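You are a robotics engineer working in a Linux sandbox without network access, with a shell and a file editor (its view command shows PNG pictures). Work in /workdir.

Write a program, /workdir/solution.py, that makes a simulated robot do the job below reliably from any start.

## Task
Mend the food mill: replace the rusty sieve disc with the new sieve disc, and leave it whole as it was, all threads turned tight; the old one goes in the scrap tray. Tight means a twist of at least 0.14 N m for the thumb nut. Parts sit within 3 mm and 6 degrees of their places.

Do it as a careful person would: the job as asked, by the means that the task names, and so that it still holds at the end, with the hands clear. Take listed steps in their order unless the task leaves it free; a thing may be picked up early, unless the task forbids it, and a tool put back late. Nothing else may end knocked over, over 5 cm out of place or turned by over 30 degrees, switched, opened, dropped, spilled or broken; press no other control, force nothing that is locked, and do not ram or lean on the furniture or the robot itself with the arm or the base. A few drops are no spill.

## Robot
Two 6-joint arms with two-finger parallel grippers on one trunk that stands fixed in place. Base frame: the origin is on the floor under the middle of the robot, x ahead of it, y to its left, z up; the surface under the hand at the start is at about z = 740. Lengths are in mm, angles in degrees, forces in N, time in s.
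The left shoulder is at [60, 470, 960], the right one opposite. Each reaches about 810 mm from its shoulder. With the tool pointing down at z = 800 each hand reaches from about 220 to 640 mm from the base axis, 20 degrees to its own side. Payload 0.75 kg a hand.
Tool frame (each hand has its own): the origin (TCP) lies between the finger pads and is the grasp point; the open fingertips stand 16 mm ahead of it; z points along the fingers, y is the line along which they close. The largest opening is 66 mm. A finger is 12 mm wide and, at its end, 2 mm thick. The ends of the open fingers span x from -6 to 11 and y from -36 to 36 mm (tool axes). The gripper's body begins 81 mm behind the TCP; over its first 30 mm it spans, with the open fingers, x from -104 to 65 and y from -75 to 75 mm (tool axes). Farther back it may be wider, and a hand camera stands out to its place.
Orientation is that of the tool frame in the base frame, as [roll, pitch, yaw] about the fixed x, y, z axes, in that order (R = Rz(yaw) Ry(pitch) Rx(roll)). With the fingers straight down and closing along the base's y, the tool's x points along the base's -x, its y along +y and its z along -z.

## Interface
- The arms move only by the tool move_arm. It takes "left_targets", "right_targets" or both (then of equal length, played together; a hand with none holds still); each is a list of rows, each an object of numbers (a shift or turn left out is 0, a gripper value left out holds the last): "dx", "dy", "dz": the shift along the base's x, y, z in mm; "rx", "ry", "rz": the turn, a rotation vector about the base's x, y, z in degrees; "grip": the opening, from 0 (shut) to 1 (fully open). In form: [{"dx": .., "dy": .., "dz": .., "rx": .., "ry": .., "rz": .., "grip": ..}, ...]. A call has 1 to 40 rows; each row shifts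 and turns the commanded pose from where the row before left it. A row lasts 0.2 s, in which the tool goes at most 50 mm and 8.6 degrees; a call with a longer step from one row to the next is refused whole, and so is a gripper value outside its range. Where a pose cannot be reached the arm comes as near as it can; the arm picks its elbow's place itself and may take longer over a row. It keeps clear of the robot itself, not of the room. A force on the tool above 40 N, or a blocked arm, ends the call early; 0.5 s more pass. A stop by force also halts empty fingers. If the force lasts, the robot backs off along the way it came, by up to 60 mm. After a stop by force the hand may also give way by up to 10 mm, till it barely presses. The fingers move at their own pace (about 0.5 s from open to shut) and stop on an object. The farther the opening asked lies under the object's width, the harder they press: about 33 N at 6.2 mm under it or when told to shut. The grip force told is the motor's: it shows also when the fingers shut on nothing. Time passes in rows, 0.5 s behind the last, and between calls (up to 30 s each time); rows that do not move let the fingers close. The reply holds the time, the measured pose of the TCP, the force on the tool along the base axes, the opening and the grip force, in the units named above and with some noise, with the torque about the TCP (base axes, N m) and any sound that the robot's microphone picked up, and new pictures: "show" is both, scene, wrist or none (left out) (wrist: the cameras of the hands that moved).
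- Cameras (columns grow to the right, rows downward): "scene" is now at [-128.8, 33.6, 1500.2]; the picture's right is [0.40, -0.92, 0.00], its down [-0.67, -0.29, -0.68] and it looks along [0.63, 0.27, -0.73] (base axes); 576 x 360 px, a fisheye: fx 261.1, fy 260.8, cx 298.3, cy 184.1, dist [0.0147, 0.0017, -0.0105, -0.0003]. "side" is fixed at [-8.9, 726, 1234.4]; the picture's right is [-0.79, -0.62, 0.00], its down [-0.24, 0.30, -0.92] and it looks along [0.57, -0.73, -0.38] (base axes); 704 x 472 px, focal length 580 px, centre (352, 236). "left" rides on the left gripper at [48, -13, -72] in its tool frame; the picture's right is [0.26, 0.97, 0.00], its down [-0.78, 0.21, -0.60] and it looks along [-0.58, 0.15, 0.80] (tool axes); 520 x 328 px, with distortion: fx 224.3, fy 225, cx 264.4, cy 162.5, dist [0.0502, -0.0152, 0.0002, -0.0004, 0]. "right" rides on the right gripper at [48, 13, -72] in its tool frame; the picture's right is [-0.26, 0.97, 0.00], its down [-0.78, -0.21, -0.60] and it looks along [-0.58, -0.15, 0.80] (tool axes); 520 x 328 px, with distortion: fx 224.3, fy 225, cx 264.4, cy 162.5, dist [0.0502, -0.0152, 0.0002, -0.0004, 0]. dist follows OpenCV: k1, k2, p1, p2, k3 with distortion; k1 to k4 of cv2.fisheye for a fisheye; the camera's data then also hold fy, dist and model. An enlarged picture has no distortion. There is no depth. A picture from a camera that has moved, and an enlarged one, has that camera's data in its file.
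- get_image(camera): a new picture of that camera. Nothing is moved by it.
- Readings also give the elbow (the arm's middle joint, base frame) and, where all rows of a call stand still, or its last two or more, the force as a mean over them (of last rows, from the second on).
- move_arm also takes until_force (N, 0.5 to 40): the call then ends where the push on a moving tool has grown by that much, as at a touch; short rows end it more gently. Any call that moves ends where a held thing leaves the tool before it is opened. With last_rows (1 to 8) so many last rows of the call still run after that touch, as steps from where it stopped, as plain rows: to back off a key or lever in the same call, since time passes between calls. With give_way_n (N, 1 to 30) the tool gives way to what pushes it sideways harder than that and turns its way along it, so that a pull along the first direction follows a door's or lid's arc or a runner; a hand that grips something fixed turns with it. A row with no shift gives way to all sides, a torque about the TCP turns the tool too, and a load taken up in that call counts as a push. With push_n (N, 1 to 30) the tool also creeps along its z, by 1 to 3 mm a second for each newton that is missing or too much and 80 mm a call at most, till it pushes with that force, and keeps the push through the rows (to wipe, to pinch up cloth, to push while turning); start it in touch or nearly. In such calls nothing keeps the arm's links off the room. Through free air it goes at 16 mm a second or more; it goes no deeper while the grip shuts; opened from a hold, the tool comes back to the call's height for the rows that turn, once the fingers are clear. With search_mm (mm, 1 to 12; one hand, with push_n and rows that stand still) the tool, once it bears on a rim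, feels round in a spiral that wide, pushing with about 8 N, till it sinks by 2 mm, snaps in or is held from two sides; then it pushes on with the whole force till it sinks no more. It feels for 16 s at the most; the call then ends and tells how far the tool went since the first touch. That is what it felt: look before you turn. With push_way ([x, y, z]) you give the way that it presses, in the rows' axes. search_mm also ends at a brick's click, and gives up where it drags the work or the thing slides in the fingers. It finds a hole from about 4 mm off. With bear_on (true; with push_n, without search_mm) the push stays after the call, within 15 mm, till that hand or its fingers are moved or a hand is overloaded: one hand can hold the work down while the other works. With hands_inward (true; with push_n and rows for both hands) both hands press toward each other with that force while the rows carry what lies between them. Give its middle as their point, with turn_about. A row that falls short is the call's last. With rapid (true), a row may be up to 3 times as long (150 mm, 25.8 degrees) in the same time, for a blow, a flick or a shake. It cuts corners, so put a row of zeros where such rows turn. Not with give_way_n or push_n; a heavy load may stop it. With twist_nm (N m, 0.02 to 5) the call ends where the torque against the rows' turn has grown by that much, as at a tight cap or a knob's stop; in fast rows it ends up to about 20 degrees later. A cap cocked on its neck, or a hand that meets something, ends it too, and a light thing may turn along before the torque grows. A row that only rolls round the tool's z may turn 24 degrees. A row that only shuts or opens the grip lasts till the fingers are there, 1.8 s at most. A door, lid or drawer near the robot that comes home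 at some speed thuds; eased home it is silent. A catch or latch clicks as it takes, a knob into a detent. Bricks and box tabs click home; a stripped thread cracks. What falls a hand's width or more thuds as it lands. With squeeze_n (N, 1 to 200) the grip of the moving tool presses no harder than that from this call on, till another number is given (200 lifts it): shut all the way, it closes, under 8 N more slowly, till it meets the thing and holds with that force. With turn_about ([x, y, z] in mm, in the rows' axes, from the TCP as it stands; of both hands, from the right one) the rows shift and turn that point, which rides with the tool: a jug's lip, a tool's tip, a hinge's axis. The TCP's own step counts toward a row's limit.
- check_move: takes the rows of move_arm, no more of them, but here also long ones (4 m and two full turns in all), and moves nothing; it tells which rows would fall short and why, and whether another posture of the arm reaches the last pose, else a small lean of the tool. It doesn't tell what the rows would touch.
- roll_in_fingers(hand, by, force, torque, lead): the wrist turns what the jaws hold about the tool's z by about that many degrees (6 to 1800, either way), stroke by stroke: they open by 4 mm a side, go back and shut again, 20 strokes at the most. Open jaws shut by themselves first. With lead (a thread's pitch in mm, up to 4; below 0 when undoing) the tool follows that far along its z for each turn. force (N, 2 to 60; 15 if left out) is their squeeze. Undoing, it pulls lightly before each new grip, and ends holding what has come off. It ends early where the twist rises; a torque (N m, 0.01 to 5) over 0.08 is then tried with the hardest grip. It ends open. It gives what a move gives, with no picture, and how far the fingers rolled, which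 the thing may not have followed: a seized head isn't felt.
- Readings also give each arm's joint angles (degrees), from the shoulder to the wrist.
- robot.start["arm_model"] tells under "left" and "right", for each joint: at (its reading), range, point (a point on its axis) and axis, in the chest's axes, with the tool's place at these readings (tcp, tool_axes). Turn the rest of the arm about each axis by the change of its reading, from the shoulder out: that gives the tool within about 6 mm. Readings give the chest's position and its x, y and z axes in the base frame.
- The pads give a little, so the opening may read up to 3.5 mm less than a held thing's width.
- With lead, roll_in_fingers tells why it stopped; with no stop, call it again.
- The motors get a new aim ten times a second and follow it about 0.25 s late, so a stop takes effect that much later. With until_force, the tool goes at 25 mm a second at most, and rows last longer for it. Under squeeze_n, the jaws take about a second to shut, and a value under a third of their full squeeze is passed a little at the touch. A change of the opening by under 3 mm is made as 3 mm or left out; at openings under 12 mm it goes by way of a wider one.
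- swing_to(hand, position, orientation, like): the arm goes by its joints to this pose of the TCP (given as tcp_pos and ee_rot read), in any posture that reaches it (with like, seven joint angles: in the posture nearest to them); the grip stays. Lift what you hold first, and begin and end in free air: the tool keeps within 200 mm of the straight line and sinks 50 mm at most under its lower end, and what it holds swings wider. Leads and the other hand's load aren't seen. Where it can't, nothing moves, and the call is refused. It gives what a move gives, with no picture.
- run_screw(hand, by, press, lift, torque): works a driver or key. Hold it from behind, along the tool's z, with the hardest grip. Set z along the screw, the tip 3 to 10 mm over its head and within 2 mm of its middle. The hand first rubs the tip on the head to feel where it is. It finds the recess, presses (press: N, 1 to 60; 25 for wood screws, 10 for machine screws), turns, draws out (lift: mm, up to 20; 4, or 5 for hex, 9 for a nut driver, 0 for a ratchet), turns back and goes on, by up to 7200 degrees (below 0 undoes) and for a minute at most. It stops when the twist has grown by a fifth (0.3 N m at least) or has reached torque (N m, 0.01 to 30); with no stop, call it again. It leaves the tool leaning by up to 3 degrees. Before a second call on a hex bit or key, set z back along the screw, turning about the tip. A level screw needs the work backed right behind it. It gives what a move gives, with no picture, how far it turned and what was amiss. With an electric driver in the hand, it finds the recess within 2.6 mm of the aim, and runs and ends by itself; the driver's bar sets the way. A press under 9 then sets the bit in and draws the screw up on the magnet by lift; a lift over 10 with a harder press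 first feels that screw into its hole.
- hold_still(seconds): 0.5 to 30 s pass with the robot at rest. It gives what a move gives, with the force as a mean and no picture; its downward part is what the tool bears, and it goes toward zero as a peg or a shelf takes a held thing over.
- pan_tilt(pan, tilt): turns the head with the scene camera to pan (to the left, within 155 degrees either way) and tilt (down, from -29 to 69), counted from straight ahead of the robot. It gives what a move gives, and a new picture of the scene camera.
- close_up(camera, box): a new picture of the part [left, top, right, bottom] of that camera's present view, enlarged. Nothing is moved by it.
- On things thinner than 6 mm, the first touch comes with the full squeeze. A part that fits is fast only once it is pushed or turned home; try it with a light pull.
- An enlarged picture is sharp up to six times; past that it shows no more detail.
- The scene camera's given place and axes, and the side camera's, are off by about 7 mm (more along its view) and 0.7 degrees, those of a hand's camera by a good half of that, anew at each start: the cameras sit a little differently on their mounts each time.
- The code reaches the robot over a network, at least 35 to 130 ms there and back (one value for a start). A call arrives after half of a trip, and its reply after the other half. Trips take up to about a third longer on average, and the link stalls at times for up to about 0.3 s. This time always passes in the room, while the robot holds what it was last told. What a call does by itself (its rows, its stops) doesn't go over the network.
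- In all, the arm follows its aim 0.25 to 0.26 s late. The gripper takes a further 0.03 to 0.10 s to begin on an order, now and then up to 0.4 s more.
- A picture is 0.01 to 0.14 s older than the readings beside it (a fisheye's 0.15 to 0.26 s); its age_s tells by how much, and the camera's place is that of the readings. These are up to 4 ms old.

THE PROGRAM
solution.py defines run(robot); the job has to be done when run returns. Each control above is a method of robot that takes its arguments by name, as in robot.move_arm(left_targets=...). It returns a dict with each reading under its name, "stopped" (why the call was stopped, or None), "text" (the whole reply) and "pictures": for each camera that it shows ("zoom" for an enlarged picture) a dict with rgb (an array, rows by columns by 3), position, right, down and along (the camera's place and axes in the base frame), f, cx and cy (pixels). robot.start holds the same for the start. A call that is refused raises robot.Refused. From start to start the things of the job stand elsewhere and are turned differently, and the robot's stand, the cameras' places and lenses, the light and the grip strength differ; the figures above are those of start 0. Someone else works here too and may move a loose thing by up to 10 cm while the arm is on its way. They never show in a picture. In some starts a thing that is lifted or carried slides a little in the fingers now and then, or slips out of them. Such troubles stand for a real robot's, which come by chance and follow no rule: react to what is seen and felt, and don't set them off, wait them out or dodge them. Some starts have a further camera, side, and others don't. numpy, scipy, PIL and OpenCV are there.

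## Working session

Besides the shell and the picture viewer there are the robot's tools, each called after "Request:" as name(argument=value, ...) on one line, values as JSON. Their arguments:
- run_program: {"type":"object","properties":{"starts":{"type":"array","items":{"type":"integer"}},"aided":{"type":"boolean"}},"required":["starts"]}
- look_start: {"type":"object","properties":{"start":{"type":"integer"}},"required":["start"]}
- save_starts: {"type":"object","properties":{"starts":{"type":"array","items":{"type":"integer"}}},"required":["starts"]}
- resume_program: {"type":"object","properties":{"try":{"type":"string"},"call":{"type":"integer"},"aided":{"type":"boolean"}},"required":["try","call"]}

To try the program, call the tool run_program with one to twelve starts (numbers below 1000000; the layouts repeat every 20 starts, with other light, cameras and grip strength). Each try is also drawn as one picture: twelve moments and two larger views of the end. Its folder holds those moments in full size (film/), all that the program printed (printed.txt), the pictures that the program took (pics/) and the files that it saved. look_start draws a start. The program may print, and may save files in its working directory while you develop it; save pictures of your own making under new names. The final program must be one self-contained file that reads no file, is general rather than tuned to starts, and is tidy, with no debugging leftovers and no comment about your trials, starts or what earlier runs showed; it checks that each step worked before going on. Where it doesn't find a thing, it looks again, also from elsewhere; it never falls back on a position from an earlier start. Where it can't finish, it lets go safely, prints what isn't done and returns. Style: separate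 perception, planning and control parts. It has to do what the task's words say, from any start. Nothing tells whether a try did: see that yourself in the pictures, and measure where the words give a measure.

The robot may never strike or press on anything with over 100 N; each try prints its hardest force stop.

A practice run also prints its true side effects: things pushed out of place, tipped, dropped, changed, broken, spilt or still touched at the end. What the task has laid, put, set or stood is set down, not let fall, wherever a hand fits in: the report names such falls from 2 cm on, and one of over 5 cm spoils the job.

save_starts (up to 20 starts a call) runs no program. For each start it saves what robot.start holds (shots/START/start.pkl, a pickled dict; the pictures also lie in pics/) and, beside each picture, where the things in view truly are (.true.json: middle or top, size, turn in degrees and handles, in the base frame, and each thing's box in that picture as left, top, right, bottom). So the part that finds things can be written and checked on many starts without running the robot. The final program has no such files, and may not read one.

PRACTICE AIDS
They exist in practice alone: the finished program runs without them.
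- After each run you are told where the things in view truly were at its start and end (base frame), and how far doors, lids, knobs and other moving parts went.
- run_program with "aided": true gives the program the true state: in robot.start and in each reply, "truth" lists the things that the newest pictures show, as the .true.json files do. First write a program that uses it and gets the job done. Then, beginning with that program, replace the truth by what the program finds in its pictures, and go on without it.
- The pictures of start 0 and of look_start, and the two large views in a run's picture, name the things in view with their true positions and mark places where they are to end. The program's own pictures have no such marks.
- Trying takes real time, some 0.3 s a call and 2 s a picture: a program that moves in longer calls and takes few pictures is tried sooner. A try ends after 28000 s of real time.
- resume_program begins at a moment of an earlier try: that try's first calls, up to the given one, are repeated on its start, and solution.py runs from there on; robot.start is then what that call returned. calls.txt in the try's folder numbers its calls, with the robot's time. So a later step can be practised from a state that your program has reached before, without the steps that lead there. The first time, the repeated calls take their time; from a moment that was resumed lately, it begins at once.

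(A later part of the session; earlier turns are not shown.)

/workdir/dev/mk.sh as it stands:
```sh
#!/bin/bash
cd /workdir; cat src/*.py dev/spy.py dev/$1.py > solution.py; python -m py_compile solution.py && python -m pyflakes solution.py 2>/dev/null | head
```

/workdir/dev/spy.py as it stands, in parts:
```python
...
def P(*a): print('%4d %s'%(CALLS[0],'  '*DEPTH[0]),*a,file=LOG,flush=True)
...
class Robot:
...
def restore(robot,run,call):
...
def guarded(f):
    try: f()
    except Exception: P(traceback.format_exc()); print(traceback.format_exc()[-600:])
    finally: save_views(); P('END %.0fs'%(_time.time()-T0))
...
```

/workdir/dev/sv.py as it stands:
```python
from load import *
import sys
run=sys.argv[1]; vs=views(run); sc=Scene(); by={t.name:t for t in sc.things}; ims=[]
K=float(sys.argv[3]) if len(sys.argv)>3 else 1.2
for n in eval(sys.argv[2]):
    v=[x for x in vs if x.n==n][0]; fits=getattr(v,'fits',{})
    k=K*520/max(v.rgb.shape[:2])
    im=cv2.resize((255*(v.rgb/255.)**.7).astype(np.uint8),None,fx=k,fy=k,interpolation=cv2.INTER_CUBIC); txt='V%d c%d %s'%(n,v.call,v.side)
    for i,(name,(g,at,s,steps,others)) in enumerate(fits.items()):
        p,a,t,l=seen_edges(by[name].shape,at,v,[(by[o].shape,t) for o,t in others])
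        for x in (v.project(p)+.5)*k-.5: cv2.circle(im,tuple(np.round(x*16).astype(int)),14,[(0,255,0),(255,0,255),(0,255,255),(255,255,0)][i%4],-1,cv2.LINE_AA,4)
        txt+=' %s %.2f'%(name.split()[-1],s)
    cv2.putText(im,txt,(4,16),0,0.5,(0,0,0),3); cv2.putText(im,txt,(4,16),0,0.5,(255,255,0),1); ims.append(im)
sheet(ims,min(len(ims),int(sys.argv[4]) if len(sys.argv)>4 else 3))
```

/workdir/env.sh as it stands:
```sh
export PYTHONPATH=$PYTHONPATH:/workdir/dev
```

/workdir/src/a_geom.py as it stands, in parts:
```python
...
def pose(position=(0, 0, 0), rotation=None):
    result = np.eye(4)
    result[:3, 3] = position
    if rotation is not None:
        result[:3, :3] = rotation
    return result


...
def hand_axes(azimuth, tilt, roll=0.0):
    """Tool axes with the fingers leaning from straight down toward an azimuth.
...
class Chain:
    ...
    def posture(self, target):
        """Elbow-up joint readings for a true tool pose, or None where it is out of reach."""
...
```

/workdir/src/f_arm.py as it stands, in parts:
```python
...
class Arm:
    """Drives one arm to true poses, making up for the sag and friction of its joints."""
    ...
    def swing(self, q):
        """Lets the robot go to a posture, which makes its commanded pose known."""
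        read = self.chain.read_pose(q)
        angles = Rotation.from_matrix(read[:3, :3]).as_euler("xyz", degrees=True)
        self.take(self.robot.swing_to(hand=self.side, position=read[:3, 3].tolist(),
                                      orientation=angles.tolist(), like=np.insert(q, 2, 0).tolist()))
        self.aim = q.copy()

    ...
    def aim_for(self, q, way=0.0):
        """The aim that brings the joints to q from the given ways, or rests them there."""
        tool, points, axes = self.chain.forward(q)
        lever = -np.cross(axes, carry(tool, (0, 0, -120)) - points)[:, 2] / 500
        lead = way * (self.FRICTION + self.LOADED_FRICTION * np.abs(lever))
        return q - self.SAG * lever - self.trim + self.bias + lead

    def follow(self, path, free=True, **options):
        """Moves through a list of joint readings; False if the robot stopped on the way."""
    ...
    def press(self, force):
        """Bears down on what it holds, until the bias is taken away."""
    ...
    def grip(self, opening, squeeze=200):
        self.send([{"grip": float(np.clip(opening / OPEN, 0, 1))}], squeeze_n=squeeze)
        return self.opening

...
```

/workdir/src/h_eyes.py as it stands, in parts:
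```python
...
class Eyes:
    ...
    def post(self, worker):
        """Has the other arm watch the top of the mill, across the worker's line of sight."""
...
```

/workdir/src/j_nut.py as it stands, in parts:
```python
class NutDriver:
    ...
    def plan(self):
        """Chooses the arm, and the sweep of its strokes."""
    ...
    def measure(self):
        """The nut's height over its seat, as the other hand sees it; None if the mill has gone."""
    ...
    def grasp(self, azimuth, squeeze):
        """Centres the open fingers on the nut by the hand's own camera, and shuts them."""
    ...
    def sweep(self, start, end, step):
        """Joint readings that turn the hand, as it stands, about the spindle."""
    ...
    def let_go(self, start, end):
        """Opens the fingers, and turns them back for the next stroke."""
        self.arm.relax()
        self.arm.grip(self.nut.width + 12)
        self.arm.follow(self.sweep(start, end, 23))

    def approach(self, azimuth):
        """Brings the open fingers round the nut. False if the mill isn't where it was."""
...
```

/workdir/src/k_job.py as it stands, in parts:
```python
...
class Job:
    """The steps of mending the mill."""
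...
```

```bash
cd /workdir && sed -n '/CHECKPOINT surveyed/,$p' runs/021_start1/log.txt | grep -v '^  \|^Trace' | cut -c1-200 | head -60; echo; sed -n '/CHECKPOINT surveyed/,$p' runs/021_start0/log.txt | grep -v '^  F\|^    [a-z~]\|^Trace\|anchor\|post' | cut -c1-180 | head -150
```

```text
<run_path>.Trouble: the fingers have missed the thumb nut


  60  CHECKPOINT surveyed 93s
  60  unscrew()
  60    approach(-110)
  63        refit(food mill, [V30], arr) -> True s0.63 d[-0.13  0.33  0.    0.    0.    0.15] <464.1 -78.8 740.0 y-47.6 l0.0>
  63        refit(thumb nut, [V30], arr) -> True s0.63 d[-0.    0.01 -0.5   0.    0.    0.  ] <464.1 -78.8 885.5 y-47.6 l0.0>
  63      measure() -> -0.50  T: bowl [439, -46, 821] y-48.0 t0; crank [468, -112, 883] y-88.0 t3; nut [467, -83, 894] y-48.0 t0
  64      grip(right, 41.90) -> 42.00 F[ 3.4  4.3 -0.4]
  65      refit(thumb nut, [V31], arr) -> True s0.63 d[-0.04  1.09  0.29  0.    0.    0.  ] <464.1 -77.7 885.8 y-47.6 l0.0>
  66      settle(right, <464.1 -77.7 920.3 y70.0 l180.0>) -> 0.65 [0.27 0.59 0.8  0.07 0.02 0.22]
  69      settle(right, <464.1 -77.7 905.3 y70.0 l180.0>) -> 0.80 [ 0.36  0.32  1.13  0.01  0.07 -0.04]
  69    = approach True 
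  70      refit(food mill, [V32], arr) -> True s0.63 d[-0.01 -0.12  0.    0.    0.   -0.01] <464.1 -78.9 740.0 y-47.6 l0.0>
  70      refit(thumb nut, [V32], arr) -> True s0.50 d[-0.02 -0.07  0.34  0.    0.    0.  ] <464.1 -79.0 886.1 y-47.6 l0.0>
  70    measure() -> 0.13  T: bowl [439, -46, 821] y-48.0 t0; crank [468, -112, 883] y-88.0 t3; nut [467, -83, 894] y-48.0 t0
  70    grasp(-110, 30)
  71      refit(thumb nut, [V33], arr) -> True s0.66 d[ 0.26  1.05 -0.12  0.    0.    0.  ] <464.3 -78.0 886.0 y-47.6 l0.0>
  77      settle(right, <464.3 -78.0 905.5 y70.0 l180.0>) -> 1.22 [ 0.61  0.07 -0.86 -0.04  0.09 -0.04]
  78      grip(right, 0, 30) -> 28.80 F[-0.2 -1.2  0.4]
  80    press(right, 10.00) -> None F[ 3.8  2.9 10.2]
  85    grip(right, 41.90) -> 41.80 F[-2.4 -2.4 -0.9]
  88      refit(food mill, [V34], arr) -> True s0.62 d[-0.15 -0.98  0.    0.    0.   -0.58] <464.0 -79.9 740.0 y-48.2 l0.0>
  88      refit(thumb nut, [V34], arr) -> True s0.48 d[-0.01 -0.04  0.26  0.    0.    0.  ] <464.0 -80.0 886.4 y-48.2 l0.0>
  88    measure() -> 0.39  T: bowl [439, -47, 821] y-49.0 t0; crank [468, -113, 883] y-88.0 t3; nut [467, -84, 895] y-98.0 t0
  88    grasp(-110, 30)
  89      refit(thumb nut, [V35], arr) -> True s0.64 d[-0.23  1.25  0.32  0.    0.    0.  ] <463.7 -78.7 886.7 y-48.2 l0.0>
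  95      settle(right, <463.7 -78.7 906.2 y70.0 l180.0>) -> 1.60 [ 0.29  0.16 -1.16 -0.76  0.83  0.04]
  96      grip(right, 0, 30) -> 28.20 F[ 1.7  0.5 -0.8]
 100    press(right, 10.00) -> None F[ 1.5  1.7 12.2]
 105    grip(right, 41.90) -> 42.00 F[ 0.4 -0.6 -0.4]
 108      refit(food mill, [V36], arr) -> True s0.63 d[ 0.23  0.01  0.    0.    0.   -0.01] <464.2 -79.9 740.0 y-48.2 l0.0>
 108      refit(thumb nut, [V36], arr) -> True s0.47 d[ 0.   -0.02  0.87  0.    0.    0.  ] <464.2 -79.9 887.3 y-48.2 l0.0>
 108    measure() -> 1.25  T: bowl [440, -47, 821] y-49.0 t0; crank [468, -113, 883] y-88.0 t4; nut [467, -84, 896] y-146.0 t0
 108    grasp(-110, 12)
 109      refit(thumb nut, [V37], arr) -> True s0.66 d[-0.46  1.22  0.27  0.    0.    0.  ] <463.7 -78.7 887.5 y-48.2 l0.0>
 115      settle(right, <463.7 -78.7 907.0 y70.0 l180.0>) -> 3.13 [ 0.85  0.05  0.88 -1.5   1.58 -0.24]
 116      grip(right, 0, 12) -> 29.30 F[ 2.  -1.2  0. ]
 117    press(right, 7.00) -> None F[2.8 1.6 7.9]
 121    grip(right, 41.90) -> 41.60 F[2.1 2.5 0.4]
 124      refit(food mill, [V38], arr) -> True s0.64 d[-0.61 -1.68  0.    0.    0.   -1.05] <463.6 -81.6 740.0 y-49.3 l0.0>
 124      refit(thumb nut, [V38], arr) -> True s0.43 d[-0.01 -0.05  1.48  0.    0.    0.  ] <463.6 -81.6 888.7 y-49.3 l0.0>
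 124    measure() -> 2.73  T: bowl [440, -48, 821] y-50.0 t0; crank [467, -114, 883] y-88.0 t4; nut [467, -86, 896] y154.0 t0
 124    grasp(-110, 12)
 125      refit(thumb nut, [V39], arr) -> True s0.63 d[-0.37  1.39 -0.12  0.    0.    0.  ] <463.2 -80.2 888.6 y-49.3 l0.0>
 131      settle(right, <463.2 -80.2 908.1 y70.0 l180.0>) -> 2.95 [ 0.59 -0.18 -2.52 -1.47  1.44 -0.14]
 132      grip(right, 0, 12) -> 29.30 F[-0.8 -2.2  0.1]
 133    press(right, 7.00) -> None F[3.3 2.2 7.6]
 137    grip(right, 41.90) -> 41.60 F[0.9 1.1 0.4]
 140      refit(food mill, [V40], arr) -> True s0.62 d[-0.59 -1.82  0.    0.    0.   -1.19] <463.0 -83.4 740.0 y-50.5 l0.0>
 140      refit(thumb nut, [V40], arr) -> True s0.46 d[0.01 0.01 0.37 0.   0.   0.  ] <463.0 -83.4 889.1 y-50.5 l0.0>
 140    measure() -> 3.11  T: bowl [440, -49, 821] y-51.0 t0; crank [466, -116, 883] y-89.0 t4; nut [466, -88, 897] y96.0 t0
 140    grasp(-110, 12)
 141      refit(thumb nut, [V41], arr) -> True s0.65 d[-0.31  1.24  0.12  0.    0.    0.  ] <462.7 -82.2 889.2 y-50.5 l0.0>
 147      settle(right, <462.7 -82.2 908.7 y70.0 l180.0>) -> 2.87 [ 0.06 -0.44 -1.31 -1.43  1.41 -0.02]
 148      grip(right, 0, 12) -> 29.50 F[ 1.3  0.6 -0.6]
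 149    press(right, 7.00) -> None F[3.2 1.6 7.5]
 153    grip(right, 41.90) -> 41.60 F[-0.5  0.2 -0.7]
 156      refit(food mill, [V42], arr) -> True s0.63 d[0.17 0.05 0.   0.   0.   0.1 ] <463.2 -83.3 740.0 y-50.4 l0.0>
 156      refit(thumb nut, [V42], arr) -> True s0.48 d[0.01 0.   1.18 0.   0.   0.  ] <463.2 -83.3 890.3 y-50.4 l0.0>
 156    measure() -> 4.29  T: bowl [440, -49, 821] y-51.0 t0; crank [467, -116, 883] y-88.0 t4; nut [466, -88, 898] y35.0 t0
 156    grasp(-110, 12)
 157      refit(thumb nut, [V43], arr) -> True s0.65 d[-0.28  1.28  0.02  0.    0.    0.  ] <462.9 -82.1 890.3 y-50.4 l0.0>
 163      settle(right, <462.9 -82.1 909.8 y70.0 l180.0>) -> 3.17 [ 0.16 -0.11 -1.34 -1.52  1.61 -0.03]
 164      grip(right, 0, 12) -> 29.30 F[ 3.   3.6 -0.8]
 168    press(right, 7.00) -> None F[2.5 2.3 8.2]
 172    grip(right, 41.90) -> 42.20 F[-2.2 -2.7 -2.1]
 175      refit(food mill, [V44], arr) -> False s0.13 d[-1.49 -0.82  0.    0.    0.   -1.14] <463.2 -83.3 740.0 y-50.4 l0.0>
 175    measure() -> None  T: bowl [440, -59, 821] y-56.0 t0; crank [464, -128, 883] y-89.0 t4; nut [463, -100, 899] y-53.0 t0
 175  = unscrew False 
 176  CHECKPOINT unscrewed 254s
 176  remove(thumb nut)
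 176    take(thumb nut, function)
 176      pick(right, thumb nut, <0.6 -3.4 21.4 y-80.0 l154.0>)
 177        locate(right, thumb nut, 8)
 178          refit(food mill, [V45], arr) -> False s0.29 d[-3.35 -7.16  0.    0.    0.    1.41] <463.2 -83.3 740.0 y-50.4 l0.0>
 178        = locate False 
 178      = pick False 
 178      find(food mill)
 184        sightings(food mill, [V47,V48,V49], [<0.0 0.0 0.0 y0.0 l0.0>,<0.0 0.0 47.9 y-0.0 l68.2>,<0.0 0.0 88.2 y23.8 l90.0>,<0.0 0.0 127.0 y44.8 l140.5>,<0.0 0.0 127.0 y-63.4 l1
 184        inspect(food mill)
 186          refit(food mill, [V50], arr) -> True s0.64 d[-6.32  9.53  0.    0.    0.   -0.32] <461.1 -94.9 740.0 y-55.4 l0.0>
 188          refit(food mill, [V50,V51], arr) -> True s0.59 d[-0.2  -0.54  0.    0.    0.   -0.02] <460.9 -95.4 740.0 y-55.4 l0.0>
 188        = inspect [V50,V51] 
 188      = find [V50,V51] 
 188      pick(right, thumb nut, <0.6 -3.4 21.4 y-80.0 l154.0>)
 189        locate(right, thumb nut, 8)
 190          refit(food mill, [V52], arr) -> True s0.67 d[-0.85 -0.36  0.    0.    0.    0.14] <460.1 -95.8 740.0 y-55.3 l0.0>
 190          refit(thumb nut, [V52], arr) -> True s0.66 d[-0.11 -0.06  0.07  0.05 -0.31  0.18] <460.0 -95.8 890.4 y-55.1 l0.3>
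 190        = locate True 
 191        grip(right, 43.90) -> 42.20 F[ 0.9  0.3 -1.7]
 192        settle(right, <457.5 -98.3 935.8 y-135.1 l154.0>) -> 0.81 [-0.86 -0.86  1.62  0.08  0.08 -0.13]
 192        locate(right, thumb nut, 3)
 193          refit(food mill, [V53], arr) -> True s0.64 d[ 0.1   0.22  0.    0.    0.   -0.07] <460.2 -95.6 740.0 y-55.4 l0.0>
 193          refit(thumb nut, [V53], arr) -> True s0.66 d[-0.09 -0.11  0.13  0.04  0.42 -0.07] <460.0 -95.7 890.5 y-55.3 l0.1>
 193        = locate True 
 194        settle(right, <457.6 -98.2 919.9 y-135.3 l154.0>) -> 0.57 [-0.05 -0.57  0.51 -0.02  0.34  0.07]
 196        settle(right, <457.6 -98.2 911.9 y-135.3 l154.0>) -> 0.49 [-0.12 -0.01 -0.03  0.33  0.06 -0.04]
 197        grip(right, 0) -> 28.60 F[ 0.9 -0.3 -0.2]
 198        lift(right) -> None F[ 1.3  0.6 -9.6]
 198      = pick True 
 198    = take right  T: bowl [438, -63, 826] y-57.0 t2; nut [460, -102, 904] y-53.0 t2
 198    lay_aside(right, [ 460.19 -295.57  740.  ])
 198      put_down(right, <438.0 -280.0 740.0 y-133.3 l0.0>)
 199        STOP move_arm stopped in row 19 (right hand): the force on the tool passed its limit at 49 N (the readings are from after the stop); the commanded pose is now the measu
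 199      !! put_down Dropped [thumb nut]
 199    !! lay_aside Dropped [thumb nut]
 199  !! remove Dropped [thumb nut]
 199  Traceback (most recent call last):
         ~^^
                                                    ~~~~~~~~~~^^^
           ~^^^^^^^^^^^^^
           ~^^^^^^^^^^^^^
           ~^^^^^^^^^^^^^
           ~~~~~~~~~~^^^^^^^^^^^^^^^^^^^^^^^^^^^^^^^^^^^^^^^^^^^^^^^
           ~~~~~~~~~^^^^^^^^^^^^^^^^^
<run_path>.Dropped: <<run_path>.Thing object at 0x7f4f3bd0ed50>

 199  END 400s
```

```bash
cd /workdir && cat > dev/lg.sh <<'E'
#!/bin/bash
# lg.sh run from to
awk -v a=${2:-0} -v b=${3:-99999} '$1 ~ /^[0-9]+$/ && $1>=a && $1<=b' /workdir/runs/$1/log.txt | grep -v "anchor\|post(\|= post\|Traceback" | grep -v "${4:-zzzz}" | sed 's/  */ /g; s/\[ /[/g; s/food //; s/thumb //' | cut -c1-${W:-170}
E
chmod +x dev/lg.sh; dev/lg.sh 021_start1 58 100; echo; dev/lg.sh 021_start7 60 280 "refit\|grasp(\|press("
```

```text
 58 refit(mill, [V28], arr) -> True s0.48 d[12.9 -0.41 0. 0. 0. -2.33] <363.0 -42.5 740.0 y-122.1 l0.0>
 60 refit(mill, [V28,V29], arr) -> True s0.50 d[-0.11 0.38 0. 0. 0. -0.04] <362.9 -42.1 740.0 y-122.2 l0.0>
 60 = inspect [V28,V29] 
 60 CHECKPOINT surveyed 105s
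 60 unscrew()
 60 approach(-100)
 63 refit(mill, [V30], arr) -> True s0.63 d[-0.23 -0.68 0. 0. 0. 0.09] <362.7 -42.8 740.0 y-122.1 l0.0>
 63 refit(nut, [V30], arr) -> True s0.52 d[-0.05 -0.05 -0.76 0. 0. 0. ] <362.6 -42.9 885.2 y-122.1 l0.0>
 63 measure() -> -0.76 T: bowl [381, 5, 821] y-121.0 t0; crank [327, -42, 883] y-161.0 t3; nut [353, -33, 894] y-121.0 t0
 64 grip(right, 41.90) -> 42.00 F[-1.3 -1.6 -1.6]
 65 refit(nut, [V31], arr) -> True s0.64 d[-0.03 1.16 0.2 0. 0. 0. ] <362.6 -41.7 885.4 y-122.1 l0.0>
 66 settle(right, <362.6 -41.7 919.9 y80.0 l180.0>) -> 0.33 [0.14 -0.3 -0.59 0.16 0.03 0.03]
 69 settle(right, <362.6 -41.7 904.9 y80.0 l180.0>) -> 0.66 [0.37 -0.13 -0.46 -0.02 0.04 -0.1 ]
 69 = approach True 
 70 refit(mill, [V32], arr) -> True s0.62 d[0.25 0.03 0. 0. 0. 0.02] <362.9 -42.8 740.0 y-122.0 l0.0>
 70 refit(nut, [V32], arr) -> True s0.37 d[0.01 0.01 1.14 0. 0. 0. ] <362.9 -42.8 886.6 y-122.0 l0.0>
 70 measure() -> 0.58 T: bowl [381, 5, 821] y-121.0 t0; crank [327, -42, 883] y-161.0 t3; nut [353, -33, 894] y-121.0 t0
 70 grasp(-100, 12)
 71 refit(nut, [V33], arr) -> True s0.63 d[0.02 1.32 -0.5 0. 0. 0. ] <363.0 -41.5 886.1 y-122.0 l0.0>
 74 settle(right, <363.0 -41.5 905.6 y80.0 l180.0>) -> 0.77 [0.1 0.17 -0.92 -0.07 0.08 -0.06]
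 75 grip(right, 0, 12) -> 29.20 F[1. 1.3 0. ]
 77 press(right, 7.00) -> None F[0.6 0.3 8.9]
 78 STOP move_arm stopped in row 18 (right hand): the held thing left the tool; the commanded pose is now the measured one
 80 grip(right, 41.90) -> 41.60 F[1.7 2.8 -1.3]
 83 refit(mill, [V34], arr) -> True s0.61 d[-0.57 -0.63 0. 0. 0. 0.4 ] <362.3 -43.4 740.0 y-121.6 l0.0>
 83 refit(nut, [V34], arr) -> True s0.49 d[-0.05 -0.04 -1.19 0. 0. 0. ] <362.3 -43.5 885.4 y-121.6 l0.0>
 83 measure() -> -0.60 T: bowl [380, 4, 821] y-121.0 t0; crank [327, -44, 883] y-158.0 t3; nut [353, -33, 894] y-120.0 t0
 83 grasp(-100, 30)
 84 refit(nut, [V35], arr) -> True s0.68 d[0.18 1.48 0.01 0. 0. 0. ] <362.5 -42.0 885.4 y-121.6 l0.0>
 90 settle(right, <362.5 -42.0 904.9 y80.0 l180.0>) -> 30.38 [-1.06 -3.17 -23.46 2.09 0.14 21.16]
 91 grip(right, 0, 30) -> 0.00 F[-0.3 -0.6 -0.2]
 91 !! grasp Trouble [the fingers have missed the nut]
 91 !! unscrew Trouble [the fingers have missed the nut]
 91 END 134s

 60 = inspect [V28,V29] 
 60 CHECKPOINT surveyed 105s
 60 unscrew()
 60 approach(-100)
 63 measure() -> -0.37 T: bowl [381, -92, 821] y-103.0 t0; crank [345, -154, 883] y-142.0 t3; nut [367, -136, 894] y-103.0 t0
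 64 grip(right, 41.90) -> 42.00 F[1.7 1. -1.2]
 66 settle(right, <356.6 -126.8 920.1 y80.0 l180.0>) -> 0.43 [-0.05 0.43 -0. -0.1 0.14 0.18]
 67 settle(right, <356.6 -126.8 905.1 y80.0 l180.0>) -> 0.83 [-0.46 0.19 0.06 0.05 0.05 -0.06]
 67 = approach True 
 68 measure() -> 0.16 T: bowl [381, -92, 821] y-103.0 t0; crank [345, -154, 883] y-142.0 t3; nut [367, -136, 894] y-103.0 t0
 69 settle(right, <356.9 -126.6 905.3 y80.0 l180.0>) -> 0.95 [-0.19 0.44 0.32 0.05 0.05 -0.06]
 70 grip(right, 0, 30) -> 28.70 F[1.4 2. 1.2]
 76 grip(right, 41.90) -> 42.00 F[-0.4 -1. -1.2]
 79 measure() -> 0.57 T: bowl [380, -89, 821] y-99.0 t0; crank [347, -153, 883] y-139.0 t3; nut [368, -134, 895] y-175.0 t0
 86 settle(right, <357.4 -124.4 906.3 y80.0 l180.0>) -> 1.88 [0. 0.63 -0.14 -0.97 0.88 -0.17]
 87 grip(right, 0, 12) -> 28.30 F[-0.9 -0.9 0.2]
 93 grip(right, 41.90) -> 41.60 F[-0.4 -1. 0.4]
 96 measure() -> 1.33 T: bowl [380, -89, 821] y-99.0 t0; crank [347, -153, 883] y-139.0 t3; nut [368, -134, 896] y123.0 t0
 103 settle(right, <357.7 -124.5 906.7 y80.0 l180.0>) -> 1.76 [0.37 0.72 -0.56 -0.95 0.78 -0.1 ]
 104 grip(right, 0, 12) -> 28.30 F[-0.7 -1.3 -0.7]
 110 grip(right, 41.90) -> 41.60 F[1.1 1.7 0.7]
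 113 measure() -> 2.22 T: bowl [380, -89, 821] y-99.0 t0; crank [347, -153, 883] y-139.0 t3; nut [368, -134, 896] y62.0 t0
 120 settle(right, <357.9 -124.5 907.6 y80.0 l180.0>) -> 1.81 [0.29 0.7 -0.4 -1.01 0.77 0.07]
 121 grip(right, 0, 12) -> 28.70 F[-0.3 0.5 -0.5]
 126 grip(right, 41.90) -> 41.60 F[0.9 -0.1 -1. ]
 129 measure() -> 3.15 T: bowl [380, -89, 821] y-99.0 t0; crank [347, -153, 883] y-138.0 t3; nut [368, -134, 897] y3.0 t0
 136 settle(right, <357.8 -124.6 908.6 y80.0 l180.0>) -> 1.77 [-0.6 0.54 -1.64 -0.9 0.83 -0.14]
 137 grip(right, 0, 12) -> 28.70 F[-1.5 -1. -0.4]
 142 grip(right, 41.90) -> 41.60 F[2.3 2.8 0.5]
 145 measure() -> 4.17 T: bowl [380, -89, 821] y-99.0 t0; crank [347, -153, 883] y-138.0 t4; nut [368, -134, 898] y-56.0 t0
 152 settle(right, <358.3 -124.3 909.5 y80.0 l180.0>) -> 2.28 [-0.61 0.97 -0.74 -0.84 0.71 0.05]
 153 grip(right, 0, 12) -> 28.30 F[-2.7 0. -0.2]
 158 grip(right, 41.90) -> 41.60 F[1.2 1.7 -0.5]
 161 measure() -> 5.09 T: bowl [380, -89, 821] y-99.0 t0; crank [347, -153, 883] y-138.0 t4; nut [369, -134, 899] y-116.0 t0
 168 settle(right, <358.5 -124.5 910.1 y80.0 l180.0>) -> 5.23 [-2.04 1.64 -0.01 -1.27 0.97 -0.04]
 169 grip(right, 0, 12) -> 28.30 F[-2.3 0.8 -0.3]
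 175 grip(right, 41.90) -> 41.60 F[0.5 -0.6 -0.5]
 178 measure() -> 5.89 T: bowl [380, -89, 821] y-99.0 t0; crank [348, -153, 883] y-138.0 t4; nut [369, -134, 900] y-176.0 t0
 185 settle(right, <358.8 -124.3 911.0 y80.0 l180.0>) -> 5.72 [-1.91 2.12 -0.19 -1.01 0.81 -0.05]
 186 grip(right, 0, 12) -> 28.30 F[-2.7 -1.1 0.6]
 191 grip(right, 41.90) -> 41.60 F[0.9 0.5 -0.1]
 194 measure() -> 6.20 T: bowl [380, -89, 821] y-99.0 t0; crank [348, -153, 883] y-137.0 t4; nut [369, -134, 900] y65.0 t0
 201 settle(right, <358.6 -124.5 911.2 y80.0 l180.0>) -> 7.88 [-3.01 2.55 -0.87 -0.88 0.7 -0.1 ]
 202 grip(right, 0, 12) -> 28.70 F[-1.5 0.3 -0.6]
 204 STOP move_arm stopped in row 22 (right hand): the held thing left the tool; the commanded pose is now the measured one
 206 grip(right, 41.90) -> 42.30 F[1.4 -0.8 -2.8]
 209 measure() -> None T: bowl [368, -85, 830] y-102.0 t20; crank [372, -83, 895] y57.0 t23; nut [358, -100, 920] y66.0 t20
 209 = unscrew False 
 210 CHECKPOINT unscrewed 347s
 210 remove(nut)
 210 take(nut, function)
 210 pick(right, nut, <3.4 -0.6 21.4 y-10.0 l154.0>)
 211 locate(right, nut, 8)
 212 = locate False 
 212 = pick False 
 212 find(mill)
 219 sightings(mill, [V53,V54,V55], [<0.0 0.0 0.0 y0.0 l0.0>,<0.0 0.0 47.9 y-0.0 l68.2>,<0.0 0.0 88.2 y23.8 l90.0>,<0.0 0.0 127.0 y44.8 l140.5>,<0.0 0.0 127.0 y-63.4 l140
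 219 inspect(mill)
 224 = inspect [V56,V57] 
 224 = find [V56,V57] 
 224 pick(right, nut, <3.5 -0.0 21.4 y-0.0 l154.0>)
 226 locate(right, nut, 8)
 227 = locate True 
 228 grip(right, 43.90) -> 42.30 F[-3.9 -4.6 -2.2]
 236 settle(right, <337.8 -153.5 937.5 y-101.0 l154.0>) -> 100.94 [-120.27 -68.7 -0.66 17.32 -47.97 142.55]
 236 locate(right, nut, 3)
 237 = locate True 
 245 settle(right, <338.1 -153.5 921.3 y-101.0 l154.0>) -> 151.98 [-122.2 -66.39 14.27 7.79 -21.38 150.27]
 253 settle(right, <338.1 -153.5 913.3 y-101.0 l154.0>) -> 280.46 [-150.85 -74.56 17.49 -75.85 26.3 123.15]
 254 grip(right, 43.90) -> 42.30 F[1.3 10.9 12.3]
 255 withdraw(right, nut) -> None F[0.5 7.8 12. ]
 255 = pick False 
 255 find(mill)
 260 sightings(mill, [V61,V62,V63], [<0.0 0.0 0.0 y0.0 l0.0>,<0.0 0.0 47.9 y-0.0 l68.2>,<0.0 0.0 88.2 y23.8 l90.0>,<0.0 0.0 127.0 y44.8 l140.5>,<0.0 0.0 127.0 y-63.4 l140
 260 inspect(mill)
 263 inspect(mill)
 266 inspect(mill)
 272 inspect(mill)
 275 !! find Trouble [the mill is nowhere to be seen]
 275 !! take Trouble [the mill is nowhere to be seen]
 275 !! remove Trouble [the mill is nowhere to be seen]
 275 END 729s
```

View /workdir/runs/021_start7/film.png

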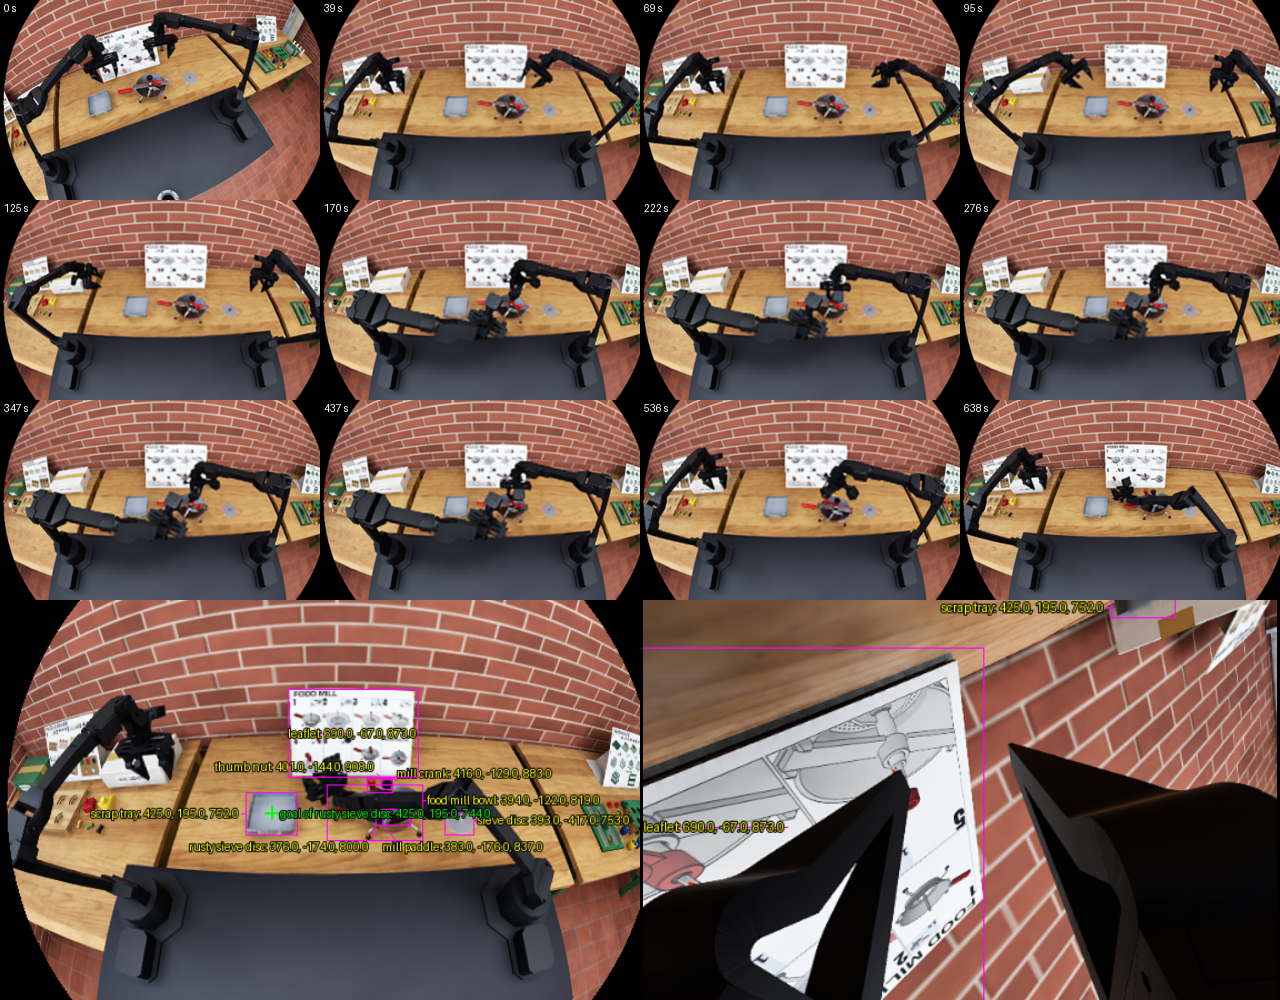

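```bash
cd /workdir && . ./env.sh && cat > dev/m_drift.py <<'E'
def run(robot):
    robot=Robot(robot); job=JOB[0]=Job(robot); R=job.team.arms[0]
    def go():
        T=pose((360,-230,1000),hand_axes(-100,0)); q0=R.chain.posture(T); R.swing(q0); R.follow([q0]); P(q0, R.chain.limits[5])
        def state(tag): P(tag,R.q-q0,R.q-R.aim)
        def roll(a,b,step): R.follow([q0+[0,0,0,0,0,-x] for x in np.linspace(a,b,int(abs(b-a)/step)+2)[1:]],free=False)
        state('0')
        for k in range(6): roll(0,310,23); roll(310,0,23); state('fast')
        R.swing(q0); R.follow([q0]); state('1')
        for k in range(4): roll(0,310,8); roll(310,0,8); state('slow')
        R.swing(q0); R.follow([q0]); state('2')
        for k in range(6): R.grip(30,12); R.grip(42); state('grip')
        for k in range(6): R.grip(30,12); roll(0,310,23); R.grip(42); roll(310,0,23); state('both')
        P(R.reply['text'])
    guarded(go)
E
dev/mk.sh m_drift; python dev/sv.py 021_start1 "[30,32,34,31,33,35]"
```

```text
(no output)
```

Request:
run_program(starts=[7], aided=true)

```text
start 7: the program ran to its end; ended at 240 s after 70 calls; force stops 0; side effects: none; picture: runs/022_start7/film.png
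truly, at the start (base frame, mm): food mill bowl middle [381.0, -92.0, 821.0], turned -103.0 degrees; sieve disc middle [393.0, -417.0, 753.0], turned -165.0 degrees; mill paddle middle [365.0, -148.0, 821.0], turned -103.0 degrees; mill bridge middle [367.0, -136.0, 843.0], turned -103.0 degrees; mill crank middle [345.0, -154.0, 883.0], turned -142.0 degrees; thumb nut middle [367.0, -136.0, 894.0], turned -103.0 degrees; rusty sieve disc middle [367.0, -136.0, 786.0], turned -103.0 degrees; scrap tray top [425.0, 195.0, 744.0], turned -90.0 degrees; scrap tray middle [425.0, 195.0, 752.0], turned -90.0 degrees; leaflet middle [690.0, -67.0, 873.0], turned -90.0 degrees
truly, at the end (base frame, mm): food mill bowl middle [381.0, -92.0, 821.0], turned -103.0 degrees; sieve disc middle [393.0, -417.0, 753.0], turned -165.0 degrees; mill paddle middle [365.0, -148.0, 821.0], turned -103.0 degrees; mill bridge middle [367.0, -136.0, 843.0], turned -103.0 degrees; mill crank middle [345.0, -154.0, 883.0], turned -142.0 degrees; thumb nut middle [367.0, -136.0, 894.0], turned -103.0 degrees; rusty sieve disc middle [367.0, -136.0, 786.0], turned -103.0 degrees; scrap tray top [425.0, 195.0, 744.0], turned -90.0 degrees; scrap tray middle [425.0, 195.0, 752.0], turned -90.0 degrees; leaflet middle [690.0, -67.0, 873.0], turned -90.0 degrees
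```

View /tmp/m.png

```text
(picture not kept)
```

```bash
cd /workdir && grep -v "grip(" runs/022_start7/log.txt | cut -c1-400
```

```text
   2  [ 38.64   5.66  94.47   0.03  79.83 138.59] [-175.  175.]
   2  0 [ 0.01 -0.07 -0.1   0.05 -0.04  0.21] [ 0.01  1.04  0.2   0.05 -0.04  0.21]
   4  fast [ 0.04  0.07  0.04 -0.12 -0.04  0.19] [ 0.04  1.16  0.32 -0.12 -0.04  0.19]
   6  fast [ 0.03  0.15 -0.05 -0.06 -0.02  0.29] [ 0.03  1.24  0.24 -0.06 -0.02  0.29]
   8  fast [-0.08  0.23 -0.05 -0.05 -0.04 -0.18] [-0.08  1.32  0.24 -0.05 -0.05 -0.18]
  10  fast [-0.02 -0.04 -0.02 -0.02  0.04 -0.  ] [-0.02  1.04  0.27 -0.02  0.04 -0.  ]
  12  fast [-0.02 -0.19 -0.09 -0.11  0.07  0.11] [-0.02  0.9   0.2  -0.11  0.07  0.11]
  14  fast [-0.04 -0.15 -0.08 -0.01  0.07  0.13] [-0.04  0.94  0.2  -0.01  0.07  0.13]
  16  1 [ 0.    0.01 -0.05 -0.    0.12 -0.19] [ 0.    1.1   0.23 -0.    0.12 -0.19]
  20  slow [ 0.04 -0.03  0.08 -0.14  0.05  0.09] [ 0.04  1.06  0.36 -0.15  0.04  0.09]
  24  slow [ 0.05 -0.14 -0.07 -0.23 -0.02  0.2 ] [ 0.05  0.94  0.22 -0.24 -0.02  0.2 ]
  28  slow [ 0.04 -0.08 -0.07 -0.04  0.07  0.09] [ 0.04  1.    0.22 -0.04  0.06  0.09]
  32  slow [-0.04 -0.07  0.08  0.07 -0.02 -0.41] [-0.04  1.02  0.36  0.06 -0.02 -0.41]
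  34  2 [ 0.14 -0.07  0.05  0.05 -0.02  0.18] [ 0.14  1.01  0.34  0.05 -0.02  0.18]
  36  grip [ 0.1  -0.08 -0.01 -0.25  0.09  0.19] [ 0.1   1.01  0.28 -0.25  0.09  0.19]
  38  grip [ 0.09 -0.07  0.02 -0.07 -0.02  0.2 ] [ 0.09  1.02  0.3  -0.07 -0.03  0.2 ]
  40  grip [ 0.09 -0.04 -0.06 -0.07  0.06  0.21] [ 0.09  1.04  0.22 -0.07  0.06  0.21]
  42  grip [ 0.1  -0.06 -0.07 -0.08  0.07  0.18] [ 0.1   1.02  0.21 -0.08  0.07  0.18]
  44  grip [ 0.14 -0.11 -0.11 -0.06  0.1   0.19] [ 0.14  0.98  0.18 -0.06  0.09  0.19]
  46  grip [ 0.15 -0.09 -0.15 -0.06  0.12  0.19] [ 0.15  1.    0.14 -0.06  0.12  0.19]
  50  both [-0.05 -0.15 -0.01 -0.04 -0.15  0.09] [-0.05  0.9   0.28 -0.04 -0.15  0.09]
  54  both [-0.01  0.01  0.02 -0.06  0.   -0.19] [-0.01  1.06  0.31 -0.06  0.   -0.19]
  58  both [-0.07  0.22 -0.03 -0.22 -0.14 -0.07] [-0.07  1.27  0.26 -0.23 -0.14 -0.07]
  62  both [ 0.    0.21 -0.02 -0.06  0.09 -0.19] [ 0.    1.27  0.27 -0.06  0.08 -0.19]
  66  both [ 0.03  0.16  0.01 -0.15 -0.15  0.09] [ 0.03  1.21  0.3  -0.15 -0.15  0.09]
  70  both [-0.02  0.33 -0.14 -0.24 -0.17  0.11] [-0.02  1.38  0.16 -0.24 -0.17  0.11]
  70  clock: 240.2
left_tcp_pos: [349.3, 58.5, 1014.1]
left_ee_rot: [179.5, -0.7, -180.0]
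left_force: [0.7, -0.1, -0.2]
left_wrist_torque: [-0.02, 0.01, 0.02]
left_width: 66.1
left_grip_force: 0.0
left_joint angles: [54.8, 31.4, 0.0, 53.0, 0.3, 96.4, 54.8]
left_elbow: [180.0, 301.0, 1185.1]
right_tcp_pos: [361.7, -229.8, 998.5]
right_ee_rot: [179.8, 0.2, 79.9]
right_force: [2.1, 1.6, 0.3]
right_wrist_torque: [-0.07, 0.02, 0.07]
right_width: 41.6
right_grip_force: 0.0
right_joint angles: [38.6, 6.0, 0.0, 94.4, -0.2, 79.7, 138.7]
right_elbow: [130.9, -412.9, 1251.9]
right joints allow a turn about the tool's z of: [30.0, -310.0]
chest position: [-0.0, -0.0, 959.9]
chest axes: [[1.0, 0.0, 0.0], [0.0, 1.0, 0.0], [0.0, 0.0, 1.0]]
head pan, tilt: [-22.2, 58.9]
  70  END 78s
```

```bash
cd /workdir && . ./env.sh && cat > dev/m_drift.py <<'E'
def run(robot):
    robot=Robot(robot); job=JOB[0]=restore(robot,'021_start7',60); R=job.team.arms[0]; D=job.driver
    def res():
        t,b=R.trim,R.bias; R.trim=R.bias=np.zeros(6); r=R.aim_for(R.q)-R.aim; R.trim,R.bias=t,b; return r
    send=Arm.send
    def logged(self,rows,**o):
        r=send(self,rows,**o)
        if self is R: P('    send',len(rows),'j6 %.0f'%R.q[5],'res',res(),'F',R.force,'T',R.torque,R.opening,[l for l in R.reply['text'].split('\n') if not l.startswith(('left','right_','clock','chest','head'))])
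        return r
    Arm.send=logged
    def go():
        D.plan(); start,end=D.azimuths[0],D.azimuths[-1]; D.approach(start)
        for k in range(4):
            D.grasp(start,30); R.press(7)
            if k==0: R.follow(D.sweep(start,start+40,4),free=False)
            R.follow(D.sweep(start+40*(k==0),end,23 if k<2 else 8),free=False)
            D.let_go(end,start); D.measure()
    guarded(go)
E
dev/mk.sh m_drift
```

```text
(no output)
```

Request:
resume_program(try="021_start7", call=60, aided=true)

```text
start 7: the program ran to its end; ended at 309 s after 74 calls; force stops 0; side effects: none; picture: runs/023_start7/film.png
truly, at the start (base frame, mm): food mill bowl middle [381.0, -92.0, 821.0], turned -103.0 degrees; sieve disc middle [393.0, -417.0, 753.0], turned -165.0 degrees; mill paddle middle [365.0, -148.0, 821.0], turned -103.0 degrees; mill bridge middle [367.0, -136.0, 843.0], turned -103.0 degrees; mill crank middle [345.0, -154.0, 883.0], turned -142.0 degrees; thumb nut middle [367.0, -136.0, 894.0], turned -103.0 degrees; rusty sieve disc middle [367.0, -136.0, 786.0], turned -103.0 degrees; scrap tray top [425.0, 195.0, 744.0], turned -90.0 degrees; scrap tray middle [425.0, 195.0, 752.0], turned -90.0 degrees; leaflet middle [690.0, -67.0, 873.0], turned -90.0 degrees
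truly, at the end (base frame, mm): food mill bowl middle [383.0, -86.0, 821.0], turned -96.0 degrees; sieve disc middle [393.0, -417.0, 753.0], turned -165.0 degrees; mill paddle middle [373.0, -144.0, 821.0], turned -95.0 degrees; mill bridge middle [374.0, -132.0, 843.0], turned -96.0 degrees; mill crank middle [354.0, -152.0, 883.0], turned -134.0 degrees; thumb nut middle [374.0, -132.0, 897.0], turned 4.0 degrees; rusty sieve disc middle [374.0, -132.0, 786.0], turned -96.0 degrees; scrap tray top [425.0, 195.0, 744.0], turned -90.0 degrees; leaflet middle [690.0, -67.0, 873.0], turned -90.0 degrees; scrap tray middle [425.0, 195.0, 752.0], turned -90.0 degrees
```

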